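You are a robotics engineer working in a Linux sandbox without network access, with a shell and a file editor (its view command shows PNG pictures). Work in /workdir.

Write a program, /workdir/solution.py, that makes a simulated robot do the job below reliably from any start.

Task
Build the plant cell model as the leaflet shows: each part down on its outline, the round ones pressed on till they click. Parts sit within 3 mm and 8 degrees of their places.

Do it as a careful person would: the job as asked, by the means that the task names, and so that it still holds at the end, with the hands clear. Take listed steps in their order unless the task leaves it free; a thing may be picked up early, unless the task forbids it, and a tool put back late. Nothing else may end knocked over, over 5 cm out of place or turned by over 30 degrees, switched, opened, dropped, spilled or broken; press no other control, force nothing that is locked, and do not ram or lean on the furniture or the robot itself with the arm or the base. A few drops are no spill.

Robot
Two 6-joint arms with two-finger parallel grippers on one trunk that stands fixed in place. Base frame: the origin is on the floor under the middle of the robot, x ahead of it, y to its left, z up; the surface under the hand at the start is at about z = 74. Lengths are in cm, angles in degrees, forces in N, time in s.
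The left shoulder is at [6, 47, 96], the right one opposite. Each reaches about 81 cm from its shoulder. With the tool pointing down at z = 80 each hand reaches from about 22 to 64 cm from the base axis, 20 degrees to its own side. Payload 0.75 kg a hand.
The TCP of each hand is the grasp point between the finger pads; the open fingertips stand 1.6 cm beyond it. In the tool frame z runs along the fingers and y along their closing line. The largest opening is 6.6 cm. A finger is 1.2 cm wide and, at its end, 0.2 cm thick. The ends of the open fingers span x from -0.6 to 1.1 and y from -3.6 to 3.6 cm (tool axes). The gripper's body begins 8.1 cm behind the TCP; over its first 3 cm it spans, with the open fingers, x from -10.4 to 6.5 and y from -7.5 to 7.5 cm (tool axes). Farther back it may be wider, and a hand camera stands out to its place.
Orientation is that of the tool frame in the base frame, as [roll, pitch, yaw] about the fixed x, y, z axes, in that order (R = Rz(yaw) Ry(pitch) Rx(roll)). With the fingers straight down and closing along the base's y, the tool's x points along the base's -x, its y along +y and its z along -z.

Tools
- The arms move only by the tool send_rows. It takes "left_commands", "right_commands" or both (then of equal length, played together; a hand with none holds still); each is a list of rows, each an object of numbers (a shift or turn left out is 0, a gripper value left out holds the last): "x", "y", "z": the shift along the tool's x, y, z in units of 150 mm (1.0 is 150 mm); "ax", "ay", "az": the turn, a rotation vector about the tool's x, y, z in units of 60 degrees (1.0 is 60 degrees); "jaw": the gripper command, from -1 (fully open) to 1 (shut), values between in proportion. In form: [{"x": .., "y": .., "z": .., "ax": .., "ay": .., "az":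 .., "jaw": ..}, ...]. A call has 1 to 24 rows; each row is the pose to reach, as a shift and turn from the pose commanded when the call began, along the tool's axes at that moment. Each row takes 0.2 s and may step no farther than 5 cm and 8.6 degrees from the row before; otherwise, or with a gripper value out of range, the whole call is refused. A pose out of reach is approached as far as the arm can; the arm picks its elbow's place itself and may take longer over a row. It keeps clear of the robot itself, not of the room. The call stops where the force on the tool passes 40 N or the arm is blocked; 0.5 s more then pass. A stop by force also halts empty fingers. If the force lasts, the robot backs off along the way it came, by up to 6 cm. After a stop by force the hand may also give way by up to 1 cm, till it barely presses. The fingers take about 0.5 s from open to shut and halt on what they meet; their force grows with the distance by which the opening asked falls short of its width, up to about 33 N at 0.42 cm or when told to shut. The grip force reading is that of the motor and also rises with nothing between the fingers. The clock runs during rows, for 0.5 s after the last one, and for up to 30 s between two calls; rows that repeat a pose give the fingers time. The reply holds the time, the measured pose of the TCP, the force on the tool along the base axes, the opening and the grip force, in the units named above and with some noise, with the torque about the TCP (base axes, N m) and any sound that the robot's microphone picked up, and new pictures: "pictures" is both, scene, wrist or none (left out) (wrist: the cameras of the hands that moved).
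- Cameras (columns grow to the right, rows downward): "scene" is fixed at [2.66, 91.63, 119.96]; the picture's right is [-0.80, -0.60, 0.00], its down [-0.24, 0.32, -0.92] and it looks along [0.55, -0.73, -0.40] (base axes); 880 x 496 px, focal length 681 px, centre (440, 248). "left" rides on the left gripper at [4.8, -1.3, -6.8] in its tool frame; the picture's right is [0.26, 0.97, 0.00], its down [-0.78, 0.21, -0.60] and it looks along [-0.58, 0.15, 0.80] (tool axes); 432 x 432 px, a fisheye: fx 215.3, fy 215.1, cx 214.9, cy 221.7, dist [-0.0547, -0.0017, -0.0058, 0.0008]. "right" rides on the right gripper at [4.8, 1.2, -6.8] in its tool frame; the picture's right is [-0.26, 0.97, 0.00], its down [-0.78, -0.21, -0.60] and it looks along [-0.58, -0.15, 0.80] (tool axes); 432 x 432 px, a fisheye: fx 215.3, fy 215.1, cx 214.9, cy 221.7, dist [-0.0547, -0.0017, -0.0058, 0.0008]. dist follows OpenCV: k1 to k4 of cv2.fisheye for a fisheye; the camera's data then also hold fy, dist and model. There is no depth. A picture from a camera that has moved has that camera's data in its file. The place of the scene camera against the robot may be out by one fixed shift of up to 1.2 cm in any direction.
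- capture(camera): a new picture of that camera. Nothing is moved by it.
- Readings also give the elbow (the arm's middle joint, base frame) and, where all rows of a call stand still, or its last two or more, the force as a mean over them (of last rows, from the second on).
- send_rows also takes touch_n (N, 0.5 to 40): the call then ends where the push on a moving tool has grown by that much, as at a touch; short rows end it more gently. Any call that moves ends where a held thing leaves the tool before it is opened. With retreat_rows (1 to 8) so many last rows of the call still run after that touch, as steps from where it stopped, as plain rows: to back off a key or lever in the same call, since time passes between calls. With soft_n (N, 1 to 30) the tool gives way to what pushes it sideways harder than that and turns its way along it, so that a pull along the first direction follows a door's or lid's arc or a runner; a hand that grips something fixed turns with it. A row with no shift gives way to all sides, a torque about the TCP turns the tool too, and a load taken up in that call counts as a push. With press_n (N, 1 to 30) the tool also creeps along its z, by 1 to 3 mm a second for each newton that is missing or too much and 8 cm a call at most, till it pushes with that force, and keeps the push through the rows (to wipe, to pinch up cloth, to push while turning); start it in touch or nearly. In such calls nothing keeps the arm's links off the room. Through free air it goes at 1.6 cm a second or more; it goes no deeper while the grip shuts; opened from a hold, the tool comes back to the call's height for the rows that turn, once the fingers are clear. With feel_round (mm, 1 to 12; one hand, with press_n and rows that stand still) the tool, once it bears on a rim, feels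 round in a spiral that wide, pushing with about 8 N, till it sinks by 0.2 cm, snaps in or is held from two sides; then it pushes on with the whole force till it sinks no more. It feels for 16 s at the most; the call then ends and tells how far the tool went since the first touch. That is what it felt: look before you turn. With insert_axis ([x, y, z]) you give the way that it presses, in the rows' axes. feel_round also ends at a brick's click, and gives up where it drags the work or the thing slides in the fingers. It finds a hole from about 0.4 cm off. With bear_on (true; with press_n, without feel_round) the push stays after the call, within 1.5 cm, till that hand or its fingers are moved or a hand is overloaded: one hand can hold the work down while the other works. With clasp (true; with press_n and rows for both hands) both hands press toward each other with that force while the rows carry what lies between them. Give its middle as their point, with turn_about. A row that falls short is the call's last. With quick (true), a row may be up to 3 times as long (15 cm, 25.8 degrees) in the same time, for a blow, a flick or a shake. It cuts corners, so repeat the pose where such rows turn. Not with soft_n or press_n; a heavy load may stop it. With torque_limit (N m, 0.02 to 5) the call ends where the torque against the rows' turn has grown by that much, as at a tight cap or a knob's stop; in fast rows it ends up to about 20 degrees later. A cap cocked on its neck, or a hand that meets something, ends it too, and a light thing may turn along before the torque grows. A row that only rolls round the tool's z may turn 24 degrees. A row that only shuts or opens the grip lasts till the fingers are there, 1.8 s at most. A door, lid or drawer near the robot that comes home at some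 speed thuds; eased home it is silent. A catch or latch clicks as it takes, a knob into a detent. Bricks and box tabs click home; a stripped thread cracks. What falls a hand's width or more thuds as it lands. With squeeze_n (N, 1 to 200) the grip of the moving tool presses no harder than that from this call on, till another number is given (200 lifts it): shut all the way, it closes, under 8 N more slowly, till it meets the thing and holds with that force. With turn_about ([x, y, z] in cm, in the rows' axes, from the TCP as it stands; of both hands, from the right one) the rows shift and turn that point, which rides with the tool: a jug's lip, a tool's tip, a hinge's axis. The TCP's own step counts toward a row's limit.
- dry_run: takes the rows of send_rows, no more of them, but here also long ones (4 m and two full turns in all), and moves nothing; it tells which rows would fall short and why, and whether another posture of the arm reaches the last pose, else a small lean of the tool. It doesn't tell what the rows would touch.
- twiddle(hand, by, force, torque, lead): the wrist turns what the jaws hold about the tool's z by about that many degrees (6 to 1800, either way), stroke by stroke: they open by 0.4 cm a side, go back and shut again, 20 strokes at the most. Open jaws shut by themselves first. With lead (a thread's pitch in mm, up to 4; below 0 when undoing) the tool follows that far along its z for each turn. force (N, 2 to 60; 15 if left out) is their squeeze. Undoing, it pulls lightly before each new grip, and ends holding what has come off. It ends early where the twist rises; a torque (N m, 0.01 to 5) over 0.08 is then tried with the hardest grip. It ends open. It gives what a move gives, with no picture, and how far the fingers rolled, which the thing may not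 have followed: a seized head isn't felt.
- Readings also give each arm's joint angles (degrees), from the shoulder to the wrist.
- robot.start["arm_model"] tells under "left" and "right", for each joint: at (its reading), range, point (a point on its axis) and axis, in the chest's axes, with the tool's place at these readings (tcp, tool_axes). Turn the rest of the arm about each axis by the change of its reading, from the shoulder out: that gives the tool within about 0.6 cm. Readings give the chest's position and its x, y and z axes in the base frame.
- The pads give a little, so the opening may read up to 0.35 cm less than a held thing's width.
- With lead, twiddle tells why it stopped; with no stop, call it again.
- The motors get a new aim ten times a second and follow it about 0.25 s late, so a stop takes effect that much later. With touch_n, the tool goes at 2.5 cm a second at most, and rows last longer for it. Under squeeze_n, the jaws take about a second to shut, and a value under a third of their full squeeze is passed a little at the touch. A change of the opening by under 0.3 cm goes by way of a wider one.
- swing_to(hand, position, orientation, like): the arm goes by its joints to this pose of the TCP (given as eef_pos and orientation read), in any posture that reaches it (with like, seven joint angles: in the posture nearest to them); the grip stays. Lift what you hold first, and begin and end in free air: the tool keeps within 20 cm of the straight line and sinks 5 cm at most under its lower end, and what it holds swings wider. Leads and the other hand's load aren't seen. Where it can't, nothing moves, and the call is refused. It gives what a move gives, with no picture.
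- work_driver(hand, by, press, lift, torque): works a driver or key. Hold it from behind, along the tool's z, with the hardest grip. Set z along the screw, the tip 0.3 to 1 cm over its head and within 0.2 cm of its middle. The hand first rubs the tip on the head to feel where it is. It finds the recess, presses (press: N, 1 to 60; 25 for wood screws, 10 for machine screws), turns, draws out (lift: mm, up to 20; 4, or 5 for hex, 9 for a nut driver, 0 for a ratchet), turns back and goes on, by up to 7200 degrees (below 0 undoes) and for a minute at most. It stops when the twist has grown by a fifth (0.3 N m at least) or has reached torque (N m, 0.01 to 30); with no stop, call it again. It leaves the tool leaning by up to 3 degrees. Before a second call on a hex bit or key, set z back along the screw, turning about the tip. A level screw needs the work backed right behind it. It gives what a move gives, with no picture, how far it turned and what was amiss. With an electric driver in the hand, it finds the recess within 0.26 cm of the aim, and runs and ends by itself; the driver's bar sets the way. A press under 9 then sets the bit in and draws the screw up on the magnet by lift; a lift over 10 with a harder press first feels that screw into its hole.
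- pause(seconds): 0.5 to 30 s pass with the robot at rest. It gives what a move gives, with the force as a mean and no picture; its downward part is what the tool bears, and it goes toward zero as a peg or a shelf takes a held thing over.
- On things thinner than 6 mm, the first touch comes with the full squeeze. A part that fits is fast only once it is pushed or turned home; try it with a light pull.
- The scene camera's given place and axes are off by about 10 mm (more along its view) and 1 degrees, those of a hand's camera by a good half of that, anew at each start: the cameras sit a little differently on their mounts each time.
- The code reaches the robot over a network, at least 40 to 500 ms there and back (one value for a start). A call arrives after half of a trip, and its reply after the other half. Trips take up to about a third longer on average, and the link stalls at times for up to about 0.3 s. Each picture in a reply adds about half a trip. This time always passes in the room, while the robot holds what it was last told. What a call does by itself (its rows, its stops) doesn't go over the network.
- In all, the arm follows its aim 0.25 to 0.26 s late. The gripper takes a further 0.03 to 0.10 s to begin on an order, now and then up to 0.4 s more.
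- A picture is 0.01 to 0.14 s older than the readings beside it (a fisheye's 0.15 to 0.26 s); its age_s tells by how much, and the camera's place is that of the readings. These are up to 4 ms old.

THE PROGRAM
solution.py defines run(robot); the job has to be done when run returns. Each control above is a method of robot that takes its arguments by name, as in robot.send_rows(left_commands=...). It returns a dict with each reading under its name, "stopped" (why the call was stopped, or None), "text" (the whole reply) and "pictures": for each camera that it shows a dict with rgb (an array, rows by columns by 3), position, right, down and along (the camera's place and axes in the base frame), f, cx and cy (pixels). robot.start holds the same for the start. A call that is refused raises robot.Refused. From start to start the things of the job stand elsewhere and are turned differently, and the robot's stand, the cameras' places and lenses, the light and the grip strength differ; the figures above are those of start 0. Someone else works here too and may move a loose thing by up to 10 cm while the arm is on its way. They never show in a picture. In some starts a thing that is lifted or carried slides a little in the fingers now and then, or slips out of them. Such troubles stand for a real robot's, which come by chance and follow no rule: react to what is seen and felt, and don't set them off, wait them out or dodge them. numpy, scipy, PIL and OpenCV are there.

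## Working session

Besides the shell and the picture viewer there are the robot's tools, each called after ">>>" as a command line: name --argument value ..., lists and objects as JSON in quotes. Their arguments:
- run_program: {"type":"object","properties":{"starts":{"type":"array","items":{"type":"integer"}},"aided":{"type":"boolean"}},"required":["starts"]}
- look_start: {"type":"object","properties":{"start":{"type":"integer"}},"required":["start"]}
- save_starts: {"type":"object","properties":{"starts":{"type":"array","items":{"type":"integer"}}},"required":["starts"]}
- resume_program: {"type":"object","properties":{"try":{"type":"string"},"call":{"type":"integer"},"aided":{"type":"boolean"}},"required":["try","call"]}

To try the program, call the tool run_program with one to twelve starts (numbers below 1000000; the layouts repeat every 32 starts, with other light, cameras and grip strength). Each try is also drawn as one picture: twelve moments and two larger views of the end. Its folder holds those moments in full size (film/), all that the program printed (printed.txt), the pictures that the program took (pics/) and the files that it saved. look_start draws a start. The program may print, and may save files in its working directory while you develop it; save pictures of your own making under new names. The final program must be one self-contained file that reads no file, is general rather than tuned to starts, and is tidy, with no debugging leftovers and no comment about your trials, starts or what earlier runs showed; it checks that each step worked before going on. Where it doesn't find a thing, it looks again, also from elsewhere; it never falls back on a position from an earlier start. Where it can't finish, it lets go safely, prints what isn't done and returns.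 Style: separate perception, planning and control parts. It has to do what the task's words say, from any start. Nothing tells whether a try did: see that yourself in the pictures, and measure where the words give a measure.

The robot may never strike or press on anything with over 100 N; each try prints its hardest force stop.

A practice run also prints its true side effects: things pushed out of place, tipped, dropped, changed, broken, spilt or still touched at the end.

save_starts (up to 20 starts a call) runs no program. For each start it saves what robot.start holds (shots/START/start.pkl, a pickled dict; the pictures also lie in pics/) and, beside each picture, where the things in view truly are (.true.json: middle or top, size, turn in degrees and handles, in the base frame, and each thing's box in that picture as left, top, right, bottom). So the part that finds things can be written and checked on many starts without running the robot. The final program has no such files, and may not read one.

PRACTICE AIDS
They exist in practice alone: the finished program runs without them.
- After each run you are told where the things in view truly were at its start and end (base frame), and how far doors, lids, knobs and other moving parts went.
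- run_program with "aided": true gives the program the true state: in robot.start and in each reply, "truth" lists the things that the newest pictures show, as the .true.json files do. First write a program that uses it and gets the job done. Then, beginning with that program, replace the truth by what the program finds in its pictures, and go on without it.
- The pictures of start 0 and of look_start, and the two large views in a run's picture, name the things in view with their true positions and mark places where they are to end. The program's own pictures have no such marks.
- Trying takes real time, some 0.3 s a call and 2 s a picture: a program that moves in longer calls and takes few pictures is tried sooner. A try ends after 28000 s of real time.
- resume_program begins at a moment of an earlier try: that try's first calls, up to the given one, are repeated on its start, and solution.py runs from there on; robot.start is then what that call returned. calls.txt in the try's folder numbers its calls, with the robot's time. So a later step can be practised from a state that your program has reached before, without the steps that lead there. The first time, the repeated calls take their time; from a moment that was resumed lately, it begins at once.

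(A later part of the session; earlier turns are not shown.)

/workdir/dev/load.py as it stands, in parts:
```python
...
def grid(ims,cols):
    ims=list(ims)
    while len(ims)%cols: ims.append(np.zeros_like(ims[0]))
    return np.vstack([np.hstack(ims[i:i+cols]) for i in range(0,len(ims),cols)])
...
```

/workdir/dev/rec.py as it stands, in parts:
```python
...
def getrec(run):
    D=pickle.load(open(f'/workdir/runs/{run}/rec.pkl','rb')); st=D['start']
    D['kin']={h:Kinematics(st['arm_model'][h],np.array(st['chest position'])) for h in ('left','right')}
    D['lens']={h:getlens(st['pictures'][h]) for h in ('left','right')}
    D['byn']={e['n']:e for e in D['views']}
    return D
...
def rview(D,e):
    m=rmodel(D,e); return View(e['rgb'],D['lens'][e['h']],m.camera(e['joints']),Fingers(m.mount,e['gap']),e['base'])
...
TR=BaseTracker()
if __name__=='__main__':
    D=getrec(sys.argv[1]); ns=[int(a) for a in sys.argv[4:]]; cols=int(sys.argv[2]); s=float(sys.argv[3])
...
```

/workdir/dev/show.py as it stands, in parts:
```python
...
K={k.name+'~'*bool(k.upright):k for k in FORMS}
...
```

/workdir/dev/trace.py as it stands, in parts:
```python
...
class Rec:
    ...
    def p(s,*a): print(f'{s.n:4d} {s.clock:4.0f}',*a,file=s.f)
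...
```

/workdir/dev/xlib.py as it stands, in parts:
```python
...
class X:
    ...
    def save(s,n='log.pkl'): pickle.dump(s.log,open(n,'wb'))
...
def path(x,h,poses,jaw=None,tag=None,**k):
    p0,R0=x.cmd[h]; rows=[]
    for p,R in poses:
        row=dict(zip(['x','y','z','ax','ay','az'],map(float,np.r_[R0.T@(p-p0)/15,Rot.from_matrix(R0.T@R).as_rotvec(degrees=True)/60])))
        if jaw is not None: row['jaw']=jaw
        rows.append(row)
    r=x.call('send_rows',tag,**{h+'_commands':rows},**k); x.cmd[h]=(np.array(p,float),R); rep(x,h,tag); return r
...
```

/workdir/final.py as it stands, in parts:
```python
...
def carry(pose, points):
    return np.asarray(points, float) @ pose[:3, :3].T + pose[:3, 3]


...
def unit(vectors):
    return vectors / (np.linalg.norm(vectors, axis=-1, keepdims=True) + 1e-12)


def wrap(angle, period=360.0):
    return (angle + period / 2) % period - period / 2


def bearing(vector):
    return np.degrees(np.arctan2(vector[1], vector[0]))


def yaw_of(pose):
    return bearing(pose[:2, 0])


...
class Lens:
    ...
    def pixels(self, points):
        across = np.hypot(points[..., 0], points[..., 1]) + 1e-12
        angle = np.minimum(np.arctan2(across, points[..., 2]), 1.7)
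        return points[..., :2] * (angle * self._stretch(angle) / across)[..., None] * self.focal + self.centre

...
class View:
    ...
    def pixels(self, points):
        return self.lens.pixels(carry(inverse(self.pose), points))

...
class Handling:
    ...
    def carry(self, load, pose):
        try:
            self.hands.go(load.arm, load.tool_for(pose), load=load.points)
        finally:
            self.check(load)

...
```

>>> run_program --starts '[1,2,4,7]' --aided true

```text
start 1: the program ran to its end; ended at 1049 s after 417 calls; force stops 0; side effects: none; picture: runs/030_start1/film.png
truly, at the start (base frame, cm): cell base middle [51.0, 3.0, 75.3], turned -90.0 degrees; blue vacuole middle [60.9, -30.6, 75.9], turned 81.0 degrees; green chloroplast middle [34.5, -29.2, 74.9], turned -179.0 degrees; green chloroplast middle [56.6, 23.6, 75.5], turned 9.0 degrees; green chloroplast middle [36.0, -18.5, 74.9], turned 33.0 degrees; orange mitochondrion middle [31.2, -4.8, 74.9], turned 148.0 degrees; orange mitochondrion middle [41.1, -40.5, 74.9], turned 1.0 degrees; orange mitochondrion middle [49.9, 44.5, 74.9], turned 155.0 degrees; pink golgi body middle [47.6, -21.2, 75.5], turned 19.0 degrees; teal reticulum middle [27.2, 31.5, 74.9], turned -89.0 degrees; yellow reticulum middle [66.6, 47.8, 74.9], turned 65.0 degrees; purple nucleus middle [72.4, 32.5, 75.4], turned 89.0 degrees; red vesicle middle [36.9, 18.0, 74.9], turned -103.0 degrees; red vesicle middle [54.1, -33.0, 75.5], turned -137.0 degrees; white starch grain middle [64.3, -14.1, 75.0], turned -156.0 degrees; black nucleolus middle [56.9, 34.4, 75.4], turned 162.0 degrees
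truly, at the end (base frame, cm): cell base middle [51.0, 3.0, 75.3], turned -90.0 degrees; blue vacuole middle [60.9, -30.7, 75.9], turned 81.0 degrees; green chloroplast middle [34.5, -29.2, 74.9], turned -179.0 degrees; green chloroplast middle [56.6, 23.6, 75.5], turned 9.0 degrees; green chloroplast middle [36.0, -18.5, 74.9], turned 33.0 degrees; orange mitochondrion middle [44.8, 37.4, 75.5], turned 74.0 degrees; orange mitochondrion middle [41.1, -40.5, 74.9], turned 1.0 degrees; orange mitochondrion middle [49.9, 44.5, 74.9], turned 155.0 degrees; pink golgi body middle [47.6, -21.3, 75.5], turned 19.0 degrees; teal reticulum middle [46.6, 28.6, 75.5], turned -152.0 degrees; yellow reticulum middle [33.3, -9.4, 74.9], turned 108.0 degrees; purple nucleus middle [72.4, 32.5, 75.4], turned 89.0 degrees; red vesicle middle [53.7, 28.9, 75.5], turned -130.0 degrees; red vesicle middle [54.1, -33.1, 75.5], turned -137.0 degrees; white starch grain middle [47.0, -30.7, 75.7], turned 55.0 degrees; black nucleolus middle [33.8, 13.9, 74.9], turned -30.0 degrees
Not in place: starch grain, vesicle, vesicle, yellow reticulum, teal reticulum, golgi body, mitochondrion, mitochondrion, mitochondrion, chloroplast, chloroplast, chloroplast, nucleus, nucleolus, vacuole

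start 2: the program ran to its end; ended at 765 s after 334 calls; force stops 0; side effects: none; picture: runs/030_start2/film.png
truly, at the start (base frame, cm): cell base middle [47.6, 2.6, 75.3], turned -176.0 degrees; blue vacuole middle [55.4, -31.5, 75.9], turned -9.0 degrees; green chloroplast middle [38.9, -40.1, 74.9], turned -137.0 degrees; green chloroplast middle [35.2, 21.7, 74.9], turned 142.0 degrees; green chloroplast middle [35.1, -13.9, 74.9], turned 156.0 degrees; orange mitochondrion middle [56.6, 43.9, 74.9], turned 6.0 degrees; orange mitochondrion middle [47.8, -42.7, 74.9], turned -64.0 degrees; orange mitochondrion middle [68.4, 37.4, 74.9], turned -102.0 degrees; pink golgi body middle [47.6, -13.2, 74.9], turned 17.0 degrees; teal reticulum middle [52.4, 36.4, 75.5], turned 57.0 degrees; yellow reticulum middle [37.1, 40.0, 74.9], turned -130.0 degrees; purple nucleus middle [55.3, 26.4, 76.0], turned -105.0 degrees; red vesicle middle [54.4, 18.5, 74.9], turned 18.0 degrees; red vesicle middle [33.9, -20.0, 74.9], turned -175.0 degrees; white starch grain middle [37.0, -34.4, 75.0], turned 109.0 degrees; black nucleolus middle [43.7, 35.0, 75.4], turned -88.0 degrees
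truly, at the end (base frame, cm): cell base middle [47.6, 2.6, 75.3], turned -176.0 degrees; blue vacuole middle [55.4, -31.5, 75.9], turned -9.0 degrees; green chloroplast middle [38.9, -40.1, 74.9], turned -137.0 degrees; green chloroplast middle [35.2, 21.7, 74.9], turned 142.0 degrees; green chloroplast middle [35.1, -13.9, 74.9], turned 156.0 degrees; orange mitochondrion middle [56.6, 43.9, 74.9], turned 6.0 degrees; orange mitochondrion middle [47.8, -42.7, 74.9], turned -64.0 degrees; orange mitochondrion middle [68.4, 37.4, 74.9], turned -102.0 degrees; pink golgi body middle [43.7, -21.2, 75.5], turned -166.0 degrees; teal reticulum middle [36.0, 31.1, 74.9], turned 16.0 degrees; yellow reticulum middle [44.8, 37.4, 75.5], turned -104.0 degrees; purple nucleus middle [55.5, 26.4, 76.0], turned -105.0 degrees; red vesicle middle [54.4, 18.5, 74.9], turned 18.0 degrees; red vesicle middle [34.0, -25.3, 74.9], turned 1.0 degrees; white starch grain middle [49.2, -19.0, 75.6], turned -93.0 degrees; black nucleolus middle [50.0, 28.5, 75.4], turned 90.0 degrees
Not in place: starch grain, vesicle, vesicle, yellow reticulum, teal reticulum, golgi body, mitochondrion, mitochondrion, mitochondrion, chloroplast, chloroplast, chloroplast, nucleus, nucleolus, vacuole

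start 4: the program ran to its end; ended at 708 s after 292 calls; force stops 0; side effects: none; picture: runs/030_start4/film.png
truly, at the start (base frame, cm): cell base middle [51.0, -7.0, 75.3], turned -90.0 degrees; blue vacuole middle [61.0, -39.8, 75.9], turned -88.0 degrees; green chloroplast middle [31.4, -37.8, 74.9], turned -11.0 degrees; green chloroplast middle [51.9, 25.9, 75.5], turned 119.0 degrees; green chloroplast middle [35.0, -18.5, 74.9], turned -126.0 degrees; orange mitochondrion middle [33.6, 18.8, 74.9], turned -99.0 degrees; orange mitochondrion middle [29.5, -30.6, 74.9], turned -99.0 degrees; orange mitochondrion middle [44.6, 14.6, 75.5], turned 132.0 degrees; pink golgi body middle [40.7, -50.7, 74.9], turned 15.0 degrees; teal reticulum middle [43.3, 27.1, 75.5], turned -88.0 degrees; yellow reticulum middle [29.9, 11.5, 74.9], turned 53.0 degrees; purple nucleus middle [60.4, 24.7, 76.0], turned 126.0 degrees; red vesicle middle [48.2, 31.6, 75.5], turned -170.0 degrees; red vesicle middle [65.5, -22.0, 74.9], turned 92.0 degrees; white starch grain middle [52.4, -27.6, 75.6], turned -48.0 degrees; black nucleolus middle [47.1, 24.2, 75.4], turned 152.0 degrees
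truly, at the end (base frame, cm): cell base middle [51.0, -7.0, 75.3], turned -90.0 degrees; blue vacuole middle [61.3, -39.5, 75.9], turned -89.0 degrees; green chloroplast middle [31.4, -37.8, 74.9], turned -11.0 degrees; green chloroplast middle [51.9, 25.9, 75.5], turned 119.0 degrees; green chloroplast middle [35.0, -18.5, 74.9], turned -126.0 degrees; orange mitochondrion middle [33.6, 18.8, 74.9], turned -99.0 degrees; orange mitochondrion middle [45.6, -31.4, 75.5], turned -74.0 degrees; orange mitochondrion middle [44.7, 14.6, 75.5], turned 132.0 degrees; pink golgi body middle [32.0, 6.0, 74.9], turned -85.0 degrees; teal reticulum middle [30.1, -9.2, 74.9], turned 2.0 degrees; yellow reticulum middle [29.9, 11.5, 74.9], turned 53.0 degrees; purple nucleus middle [60.4, 24.7, 76.0], turned 126.0 degrees; red vesicle middle [44.7, 20.9, 75.5], turned -36.0 degrees; red vesicle middle [65.5, -22.0, 74.9], turned 92.0 degrees; white starch grain middle [48.9, -36.6, 75.7], turned -17.0 degrees; black nucleolus middle [47.1, 24.2, 75.4], turned 152.0 degrees
Not in place: starch grain, vesicle, vesicle, yellow reticulum, teal reticulum, golgi body, mitochondrion, mitochondrion, mitochondrion, chloroplast, chloroplast, chloroplast, nucleus, nucleolus, vacuole

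start 7: the program ran to its end; ended at 821 s after 341 calls; force stops 0; side effects: none; picture: runs/030_start7/film.png
truly, at the start (base frame, cm): cell base middle [51.4, 1.8, 75.3], turned -90.0 degrees; blue vacuole middle [60.3, -29.7, 75.9], turned 82.0 degrees; green chloroplast middle [32.3, 4.0, 74.9], turned 114.0 degrees; green chloroplast middle [59.1, 34.4, 75.5], turned 156.0 degrees; green chloroplast middle [31.0, -34.7, 74.9], turned -61.0 degrees; orange mitochondrion middle [49.2, 40.8, 75.5], turned -27.0 degrees; orange mitochondrion middle [40.9, -39.5, 74.9], turned 62.0 degrees; orange mitochondrion middle [25.0, 25.4, 74.9], turned 31.0 degrees; pink golgi body middle [31.5, -10.6, 74.9], turned 90.0 degrees; teal reticulum middle [42.8, 51.1, 74.9], turned -98.0 degrees; yellow reticulum middle [38.6, 43.5, 74.9], turned 86.0 degrees; purple nucleus middle [59.5, 28.5, 76.0], turned -90.0 degrees; red vesicle middle [37.3, 10.0, 74.9], turned -65.0 degrees; red vesicle middle [55.5, -16.7, 75.5], turned 97.0 degrees; white starch grain middle [68.6, -38.7, 75.0], turned -50.0 degrees; black nucleolus middle [45.5, 26.3, 75.4], turned -42.0 degrees
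truly, at the end (base frame, cm): cell base middle [51.4, 1.8, 75.3], turned -90.0 degrees; blue vacuole middle [60.4, -29.7, 75.9], turned 82.0 degrees; green chloroplast middle [32.3, 4.0, 74.9], turned 114.0 degrees; green chloroplast middle [59.1, 34.4, 75.5], turned 156.0 degrees; green chloroplast middle [31.0, -34.7, 74.9], turned -61.0 degrees; orange mitochondrion middle [49.2, 40.8, 75.5], turned -27.0 degrees; orange mitochondrion middle [40.9, -39.5, 74.9], turned 62.0 degrees; orange mitochondrion middle [46.8, 34.9, 75.5], turned -1.0 degrees; pink golgi body middle [31.5, -10.6, 74.9], turned 90.0 degrees; teal reticulum middle [50.6, 29.1, 75.5], turned 166.0 degrees; yellow reticulum middle [25.2, 15.2, 74.9], turned 31.0 degrees; purple nucleus middle [59.5, 28.5, 76.0], turned -90.0 degrees; red vesicle middle [27.1, -8.7, 74.9], turned 131.0 degrees; white starch grain middle [45.4, -25.5, 75.7], turned -154.0 degrees; black nucleolus middle [26.8, -12.9, 74.8], turned -50.0 degrees; parts board middle [52.0, 32.5, 74.5], turned -90.0 degrees
Not in place: starch grain, vesicle, vesicle, yellow reticulum, teal reticulum, golgi body, mitochondrion, mitochondrion, mitochondrion, chloroplast, chloroplast, chloroplast, nucleus, nucleolus, vacuole
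```

```bash
cd /workdir; for r in runs/030_*; do echo == $r; grep -E "TAKE|SET|TOPPLED|RIGHTED|HARNESS|Trace|Error|!" $r/log.txt | sed -E 's/ +/ /g; s/skew.*gap/g/; s/ (reticulum|grain|body)//' | cut -c1-135; done | cut -c1-135 | head -150
```

```text
== runs/030_start1
 44 116 TAKE starch right (64.5,-14.0,74.18 y-0 l0) h60 t40 g 4.2/0.38 cost 2.2
 55 139 SETBACK take the grip on the starch didn't hold
 55 139 TAKE starch right (64.7,-13.7,73.99 y-0 l0) h30 t35 g 3.3/0.38 cost 3.2
 65 157 SET (46.0,-32.0,75.63 y60 l68) h60 t-33
 69 169 TOPPLED starch (46.5,-31.2,74.60 y60 l0)
 86 214 TAKE ~starch right (46.5,-31.2,74.60 y60 l0) h-120 t40 g 4.2/0.38 cost 2.4
 89 225 SETBACK take the starch has moved
 89 225 TAKE ~starch right (47.2,-30.6,74.31 y75 l0) h-105 t35 g 4.2/0.38 cost 2.2
 91 230 SETBACK take the starch has moved
 91 230 TAKE ~starch right (47.5,-31.1,74.49 y-12 l0) h168 t35 g 4.2/0.38 cost 2.5
 94 243 SETBACK take the starch has moved
 94 243 TAKE ~starch right (47.7,-30.7,74.83 y50 l0) h-130 t35 g 4.2/0.38 cost 2.5
 98 257 SETBACK take the starch has moved
 98 257 TAKE ~starch right (47.0,-30.8,74.14 y71 l0) h-109 t35 g 4.2/0.38 cost 2.3
 100 262 SETBACK take the starch has moved
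 103 271 RIGHTED starch (41.5,-79.2,74.38 y145 l0) TRUE [47.0, -30.7] z74.1 y55 l114
 103 271 TAKE vesicle left (37.1,18.0,74.13 y-7 l0) h53 t35 g 3.6/0.38 cost 2.1
 112 294 SETBACK take the grip on the vesicle didn't hold
 112 294 TAKE vesicle left (37.1,18.1,74.01 y-7 l0) h98 t35 g 3.6/0.38 cost 2.5
 121 309 SET (34.0,18.0,75.33 y-30 l68) h-30 t-33
 126 324 TOPPLED vesicle (34.8,17.4,74.60 y-30 l0)
 144 376 TAKE ~vesicle left (34.8,17.4,74.60 y-30 l0) h-30 t-20 g 3.6/0.38 cost 2.7
 151 393 SET (54.0,30.0,75.45 y75 l68) h75 t48
 158 411 RIGHTED vesicle (53.7,29.0,74.60 y165 l0) TRUE [53.6, 28.9] z74.6 y-130 l0
 158 411 TAKE nucleolus left (57.3,34.4,74.06 y6 l0) h81 t35 g 3.8/0.38 cost 2.0
 165 426 SET (34.0,18.0,75.41 y-30 l68) h-30 t-33
 170 440 TOPPLED nucleolus (34.8,17.6,74.60 y-30 l0)
 186 481 TAKE ~nucleolus left (34.8,17.6,74.60 y-30 l0) h-30 t-20 g 3.8/0.38 cost 2.9
 198 503 SETBACK take the grip on the nucleolus didn't hold
 198 503 TAKE ~nucleolus left (35.6,17.6,75.00 y-36 l0) h-36 t-20 g 3.8/0.38 cost 4.8
 206 518 SETBACK take the grip on the nucleolus didn't hold
 206 518 TAKE ~nucleolus left (35.7,17.6,74.90 y-37 l0) h-52 t-20 g 3.9/0.38 cost 6.7
 214 533 SETBACK take the grip on the nucleolus didn't hold
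 214 533 TAKE ~nucleolus left (35.3,17.8,74.52 y-53 l0) h112 t35 g 3.9/0.38 cost 6.1
 217 543 SETBACK take the nucleolus has moved
 217 543 TAKE ~nucleolus left (35.4,17.9,73.89 y-38 l0) h52 t0 g 3.8/0.38 cost 6.9
 224 558 SET (34.0,14.0,74.58 y-120 l0) h-30 t0
 230 572 RIGHTED nucleolus (34.0,14.0,74.60 y-120 l0) TRUE [33.8, 13.9] z73.6 y-30 l90
 230 572 TAKE mitochondrion left (31.6,-4.8,74.30 y145 l0) h-110 t35 g 4.4/0.62 cost 6.5
 237 587 SET (44.0,32.0,75.39 y15 l68) h111 t-33
 243 608 TOPPLED mitochondrion (43.7,32.7,74.60 y105 l0)
 262 662 TAKE ~mitochondrion left (43.7,32.7,74.60 y105 l0) h-75 t35 g 5.3/0.62 cost 2.7
 270 682 SET (44.0,38.0,75.40 y165 l68) h-15 t-33
 277 698 RIGHTED mitochondrion (45.1,37.7,74.60 y-105 l0) TRUE [44.8, 37.4] z74.6 y74 l0
 277 698 TAKE teal left (27.3,31.8,74.09 y91 l0) h-179 t35 g 6.6/0.62 cost 3.7
 285 716 SET (46.0,30.0,75.62 y-75 l68) h15 t-33
 290 731 TOPPLED teal (46.8,30.2,74.60 y15 l0)
 307 779 TAKE ~teal left (46.8,30.2,74.60 y15 l0) h-165 t35 g 6.6/0.62 cost 2.4
 316 798 SET (46.0,30.0,75.43 y120 l68) h-60 t-33
 323 816 RIGHTED teal (46.9,28.8,74.60 y-150 l0) TRUE [46.6, 28.6] z74.6 y-152 l0
 323 816 TAKE yellow left (66.4,48.0,74.14 y64 l0) h-116 t-20 g 3.9/0.62 cost 7.2
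 331 833 SET (52.0,38.0,74.60 y180 l0) h-0 t-20
 336 847 TAKE yellow left (52.1,37.9,74.60 y-180 l0) h90 t35 g 6.4/0.62 cost 3.1
 343 862 SET (28.0,16.0,75.48 y30 l68) h-60 t-33
 348 878 TOPPLED yellow (28.5,15.3,74.60 y-60 l0)
 368 943 TAKE ~yellow left (28.5,15.3,74.60 y-60 l0) h-60 t-20 g 6.4/0.62 cost 2.6
 370 950 SETBACK take the yellow has moved
 370 950 TAKE ~yellow right (28.5,14.9,73.87 y-78 l0) h102 t40 g 6.4/0.62 cost 2.1
 382 977 SETBACK take the grip on the yellow didn't hold
 382 977 TAKE ~yellow right (28.4,14.0,74.27 y-78 l0) h102 t35 g 6.4/0.62 cost 4.1
 394 1000 SETBACK take the grip on the yellow didn't hold
 394 1000 TAKE ~yellow right (28.5,14.2,74.22 y-75 l0) h105 t40 g 6.4/0.62 cost 6.1
 396 1003 SETBACK take the yellow wasn't seen where it was
 396 1003 TAKE ~yellow right (27.1,17.6,74.08 y-78 l0) h102 t40 g 6.4/0.62 cost 2.4
 409 1026 SET (32.0,-10.0,74.80 y-165 l68) h16 t-28
 416 1044 RIGHTED yellow (33.5,-9.5,74.00 y-75 l0) TRUE [33.3, -9.4] z74.0 y108 l180
== runs/030_start2
 44 102 TAKE starch right (37.3,-33.6,74.24 y-0 l0) h150 t35 g 4.2/0.38 cost 2.4
 53 120 SET (44.0,-28.0,75.63 y45 l68) h45 t-33
 58 132 TOPPLED starch (44.8,-27.2,74.60 y45 l0)
 76 180 TAKE ~starch right (44.8,-27.2,74.60 y45 l0) h45 t-20 g 4.2/0.38 cost 2.5
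 84 194 SET (50.0,-20.0,75.55 y-60 l68) h-60 t48
 91 212 RIGHTED starch (49.4,-18.6,74.60 y30 l0) TRUE [49.2, -19.0] z74.6 y-93 l0
 91 212 TAKE vesicle right (34.4,-19.8,74.33 y2 l0) h137 t35 g 3.6/0.38 cost 2.2
 98 226 SET (46.0,-26.0,75.33 y75 l68) h75 t-33
 102 236 TOPPLED vesicle (46.3,-25.2,74.60 y75 l0)
 120 284 TAKE ~vesicle right (46.3,-25.2,74.60 y75 l0) h-105 t35 g 3.6/0.38 cost 2.3
 129 303 SET (34.0,-26.0,74.85 y-105 l68) h75 t-33
 136 321 RIGHTED vesicle (34.3,-24.9,74.00 y-15 l0) TRUE [34.0, -25.3] z74.0 y1 l0
 136 321 TAKE nucleolus left (43.9,35.8,73.99 y1 l0) h-119 t35 g 3.8/0.38 cost 2.2
 146 339 SET (44.0,34.0,75.41 y0 l68) h0 t-33
 151 352 TOPPLED nucleolus (45.0,33.9,74.60 y0 l0)
 170 409 TAKE ~nucleolus left (45.0,33.9,74.60 y0 l0) h0 t-20 g 3.8/0.38 cost 2.5
 180 426 SET (50.0,30.0,75.41 y75 l68) h75 t48
 187 444 RIGHTED nucleolus (49.8,28.8,74.60 y165 l0) TRUE [49.8, 28.5] z74.6 y90 l0
 187 444 TAKE yellow left (37.2,40.2,73.82 y48 l0) h-42 t-20 g 5.5/0.62 cost 4.9
 203 466 SET (44.0,30.0,75.48 y150 l68) h59 t48
 208 478 TOPPLED yellow (43.5,29.4,74.60 y-120 l0)
 226 521 TAKE ~yellow left (43.5,29.4,74.60 y-120 l0) h60 t35 g 6.4/0.62 cost 2.4
 233 531 SET (44.0,38.0,75.40 y165 l68) h-16 t-33
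 240 546 RIGHTED yellow (45.3,37.7,74.60 y-105 l0) TRUE [44.6, 37.4] z74.6 y-104 l0
 240 546 TAKE teal left (52.6,36.5,74.24 y57 l0) h-33 t-20 g 6.6/0.62 cost 4.2
 247 556 SET (52.0,36.0,75.62 y150 l68) h60 t48
 252 569 TOPPLED teal (51.6,35.2,74.60 y-120 l0)
 271 626 TAKE ~teal left (51.6,35.2,74.60 y-120 l0) h60 t35 g 6.6/0.62 cost 2.1
 280 645 SET (36.0,32.0,74.83 y105 l68) h-75 t-33
 287 661 RIGHTED teal (36.4,30.7,74.00 y-165 l0) TRUE [36.0, 31.1] z74.0 y16 l0
 287 661 TAKE golgi right (47.9,-13.1,74.35 y27 l0) h117 t35 g 6.6/0.62 cost 3.1
 295 677 SET (44.0,-32.0,75.85 y-60 l68) h30 t-33
 300 689 TOPPLED golgi (44.8,-31.6,74.60 y30 l0)
 316 726 TAKE ~golgi right (44.8,-31.6,74.60 y30 l0) h30 t-20 g 6.6/0.62 cost 2.5
 325 742 SET (44.0,-22.0,75.43 y-75 l68) h-75 t48
 333 761 RIGHTED golgi (43.6,-20.5,74.60 y15 l0) TRUE [43.7, -21.2] z74.6 y-166 l0
== runs/030_start4
 44 105 TAKE starch right (51.9,-27.9,74.16 y-2 l0) h88 t35 g 4.2/0.38 cost 3.1
 54 124 SET (46.0,-38.0,75.63 y0 l68) h0 t-33
 59 136 TOPPLED starch (47.1,-38.0,74.60 y0 l0)
 76 179 TAKE ~starch right (47.1,-38.0,74.60 y0 l0) h0 t-20 g 4.2/0.38 cost 2.5
 88 199 SETBACK take the grip on the starch didn't hold
 88 199 TAKE ~starch right (47.9,-37.4,74.80 y-4 l0) h-4 t-20 g 4.2/0.38 cost 4.4
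 90 202 SETBACK take the starch has moved
 90 202 TAKE ~starch right (47.5,-37.1,74.79 y101 l0) h-79 t35 g 4.2/0.38 cost 2.1
 92 209 SETBACK take the starch has moved
 92 209 TAKE ~starch right (47.8,-37.7,74.57 y18 l0) h18 t-20 g 4.2/0.38 cost 3.7
 94 216 SETBACK take the starch has moved
 94 216 TAKE ~starch right (47.4,-37.2,74.77 y97 l0) h-83 t35 g 4.2/0.38 cost 2.1
 97 224 SETBACK take the starch has moved
 100 234 RIGHTED starch (71.5,11.4,74.42 y0 l0) TRUE [48.4, -37.1] z74.1 y-31 l114
 100 234 TAKE vesicle left (48.4,31.3,74.26 y-0 l0) h90 t35 g 3.6/0.38 cost 2.2
 108 249 SET (36.0,12.0,74.73 y-120 l68) h-120 t-33
 113 263 TOPPLED vesicle (35.6,11.2,74.00 y-120 l0)
 130 308 TAKE ~vesicle left (35.6,11.2,74.00 y-120 l0) h60 t35 g 3.6/0.38 cost 2.2
 138 327 SET (44.0,20.0,75.45 y-150 l68) h30 t-33
 144 342 RIGHTED vesicle (45.0,20.5,74.60 y-60 l0) TRUE [44.7, 20.9] z74.6 y-36 l0
 144 342 TAKE teal left (43.6,27.3,74.20 y91 l0) h-179 t40 g 6.6/0.62 cost 3.5
 153 358 SET (32.0,4.0,75.02 y-75 l68) h15 t-28
 158 374 TOPPLED teal (32.8,4.3,74.00 y15 l0)
 177 427 TAKE ~teal left (32.8,4.3,74.00 y15 l0) h-165 t35 g 6.6/0.62 cost 2.7
 187 442 SET (30.0,-10.0,74.83 y-90 l68) h90 t-33
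 195 468 RIGHTED teal (30.1,-8.8,74.00 y0 l0) TRUE [30.1, -9.2] z74.0 y2 l0
 195 468 TAKE mitochondrion right (29.0,-30.4,74.19 y80 l0) h170 t35 g 5.3/0.62 cost 3.5
 203 484 SET (36.0,-44.0,74.79 y-135 l68) h-45 t-33
 208 499 TOPPLED mitochondrion (36.6,-44.5,74.00 y-45 l0)
 227 552 TAKE ~mitochondrion right (36.6,-44.5,74.00 y-45 l0) h135 t40 g 5.3/0.62 cost 3.4
 236 574 SET (44.0,-32.0,75.40 y-165 l68) h15 t-28
 243 591 RIGHTED mitochondrion (45.2,-31.7,74.60 y-75 l0) TRUE [45.5, -31.5] z74.6 y-74 l0
 243 591 TAKE golgi right (39.8,-50.6,74.15 y13 l0) h103 t35 g 6.6/0.62 cost 3.3
 252 608 SET (36.0,-26.0,75.25 y-60 l68) h30 t-33
 257 621 TOPPLED golgi (36.9,-25.5,74.00 y30 l0)
 276 673 TAKE ~golgi right (36.9,-25.5,74.00 y30 l0) h30 t-20 g 5.8/0.62 cost 3.7
 284 686 SET (34.0,6.0,74.83 y0 l68) h0 t48
 291 703 RIGHTED golgi (32.5,5.9,74.00 y90 l0) TRUE [32.0, 6.0] z74.0 y-85 l0
== runs/030_start7
 44 109 TAKE starch right (68.0,-38.5,74.14 y-1 l0) h29 t35 g 4.2/0.38 cost 2.1
 51 125 SET (30.0,-18.0,75.03 y90 l68) h90 t-33
 56 137 TOPPLED starch (30.0,-17.1,74.00 y90 l0)
 75 191 TAKE ~starch right (30.0,-17.1,74.00 y90 l0) h-90 t35 g 4.2/0.38 cost 2.4
 89 219 SET (44.0,-24.0,75.55 y-45 l68) h138 t-34
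 97 242 RIGHTED starch (43.5,-23.1,74.60 y45 l0) TRUE [45.4, -25.5] z74.2 y-154 l114
```

```bash
cd /workdir; grep -E "TAKE|SET|TOPPLED|RIGHTED|HARNESS|Trace|Error|!" runs/030_start7/log.txt | sed -E 's/ +/ /g; s/skew.*gap/g/; s/ (reticulum|grain|body)//' | cut -c1-135 | tail -n +6; cd dev; cat > ly.py <<'E'
from rec import *
def lying_views(runs):
    for run in runs:
        D=getrec(run)
        for e in D['views']:
            for n in e['notes']:
                if n[0]=='lying':
                    ts=[t for t in e['truth'] or [] if n[1] in t['name'] and np.linalg.norm(np.array(t['centre'][:2])-n[2][:2,3])<5]
                    if ts: yield run,D,e,K[n[1]],n[2],n[3],ts[0]
def patch(v,p,size=128,half=None,g=.75):
    c=v.pixels(p[None])[0]; r=int(half*v.lens.focal[0]/np.linalg.norm(p-v.pose[:3,3]))
    im=cv2.getRectSubPix(v.rgb,(2*r+1,2*r+1),tuple(map(float,c)))
    return cv2.resize(((np.clip(im,0,255)/255)**g*255).astype(np.uint8),(size,size),interpolation=cv2.INTER_CUBIC)
if __name__=='__main__':
    runs=[os.path.basename(r) for r in sorted(glob.glob('/workdir/runs/030_*'))]
    A,B=[],[]
    for run,D,e,k,pose,t,tr in lying_views(runs):
        v=rview(D,e); p=carry(pose,(0,0,.9)); im=patch(v,p,110,k.length/2+1.0)
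        rel=wrap(bearing(p-v.pose[:3,3])-yaw_of(pose)); el=np.degrees(np.arcsin(-unit(p-v.pose[:3,3])[2]))
        cv2.putText(im,f"{tr['tilt']} a{rel:.0f} e{el:.0f}",(1,10),0,.35,(255,255,255),1)
        (A if k.dome else B).append(im)
    save('a',grid(A,14)); save('b',grid(B,14))
E
python3 ly.py
```

```text
 97 242 RIGHTED starch (43.5,-23.1,74.60 y45 l0) TRUE [45.4, -25.5] z74.2 y-154 l114
 97 242 TAKE vesicle right (36.6,10.0,74.10 y0 l0) h45 t35 g 3.6/0.38 cost 2.0
 104 255 SET (30.0,-28.0,74.73 y90 l68) h90 t-33
 108 265 TOPPLED vesicle (30.1,-27.1,74.00 y90 l0)
 127 320 TAKE ~vesicle right (30.1,-27.1,74.00 y90 l0) h-90 t35 g 3.6/0.38 cost 2.4
 134 335 SET (26.0,-10.0,74.85 y-105 l68) h75 t-33
 141 352 RIGHTED vesicle (26.5,-8.9,74.00 y-15 l0) TRUE [27.1, -8.7] z74.0 y131 l0
 141 352 TAKE nucleolus left (44.8,26.4,74.62 y0 l0) h-120 t35 g 3.8/0.38 cost 2.1
 150 371 SET (24.0,14.0,74.81 y-60 l68) h-60 t-33
 155 384 TOPPLED nucleolus (24.4,13.4,74.00 y-60 l0)
 173 439 TAKE ~nucleolus right (24.4,13.4,74.00 y-60 l0) h120 t35 g 3.8/0.38 cost 2.2
 184 468 SET (26.0,-14.0,74.81 y-105 l68) h75 t-33
 191 483 RIGHTED nucleolus (26.4,-12.8,74.00 y-15 l0) TRUE [26.8, -12.9] z74.0 y-50 l0
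 191 483 TAKE yellow left (37.9,43.6,73.86 y86 l0) h-19 t-20 g 6.3/0.62 cost 5.0
 199 499 SET (46.0,30.0,75.48 y120 l68) h25 t48
 204 513 TOPPLED yellow (45.2,29.6,74.60 y-150 l0)
 220 554 TAKE ~yellow left (45.2,29.6,74.60 y-150 l0) h30 t35 g 6.4/0.62 cost 2.3
 227 567 SET (24.0,16.0,74.80 y120 l68) h-60 t-33
 234 583 RIGHTED yellow (24.5,14.9,74.00 y-150 l0) TRUE [25.2, 15.2] z74.0 y31 l0
 234 583 TAKE teal left (42.0,51.2,74.20 y83 l0) h83 t10 g 4.2/0.62 cost 6.4
 242 600 SET (50.0,34.0,74.60 y-15 l0) h-15 t10
 247 613 TAKE teal left (50.1,34.0,74.60 y-15 l0) h75 t35 g 6.6/0.62 cost 3.1
 254 626 SET (46.0,34.0,75.62 y-135 l68) h-45 t-33
 259 639 TOPPLED teal (46.6,33.5,74.60 y-45 l0)
 275 675 TAKE ~teal left (46.6,33.5,74.60 y-45 l0) h-45 t-20 g 6.6/0.62 cost 2.5
 283 690 SET (50.0,30.0,75.43 y75 l68) h75 t48
 290 709 RIGHTED teal (49.6,28.7,74.60 y165 l0) TRUE [50.6, 29.1] z74.6 y166 l0
 290 709 TAKE mitochondrion left (24.5,25.6,74.22 y31 l0) h-59 t-20 g 5.3/0.62 cost 4.1
 297 721 SET (38.0,18.0,74.79 y150 l68) h60 t48
 302 735 TOPPLED mitochondrion (37.5,17.5,74.00 y-120 l0)
 320 777 TAKE ~mitochondrion left (37.5,17.5,74.00 y-120 l0) h60 t30 g 5.3/0.62 cost 2.4
 333 798 SET (46.0,36.0,75.40 y90 l68) h-90 t-40
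 340 817 RIGHTED mitochondrion (46.1,34.8,74.60 y180 l0) TRUE [46.8, 34.9] z74.6 y-1 l0
```

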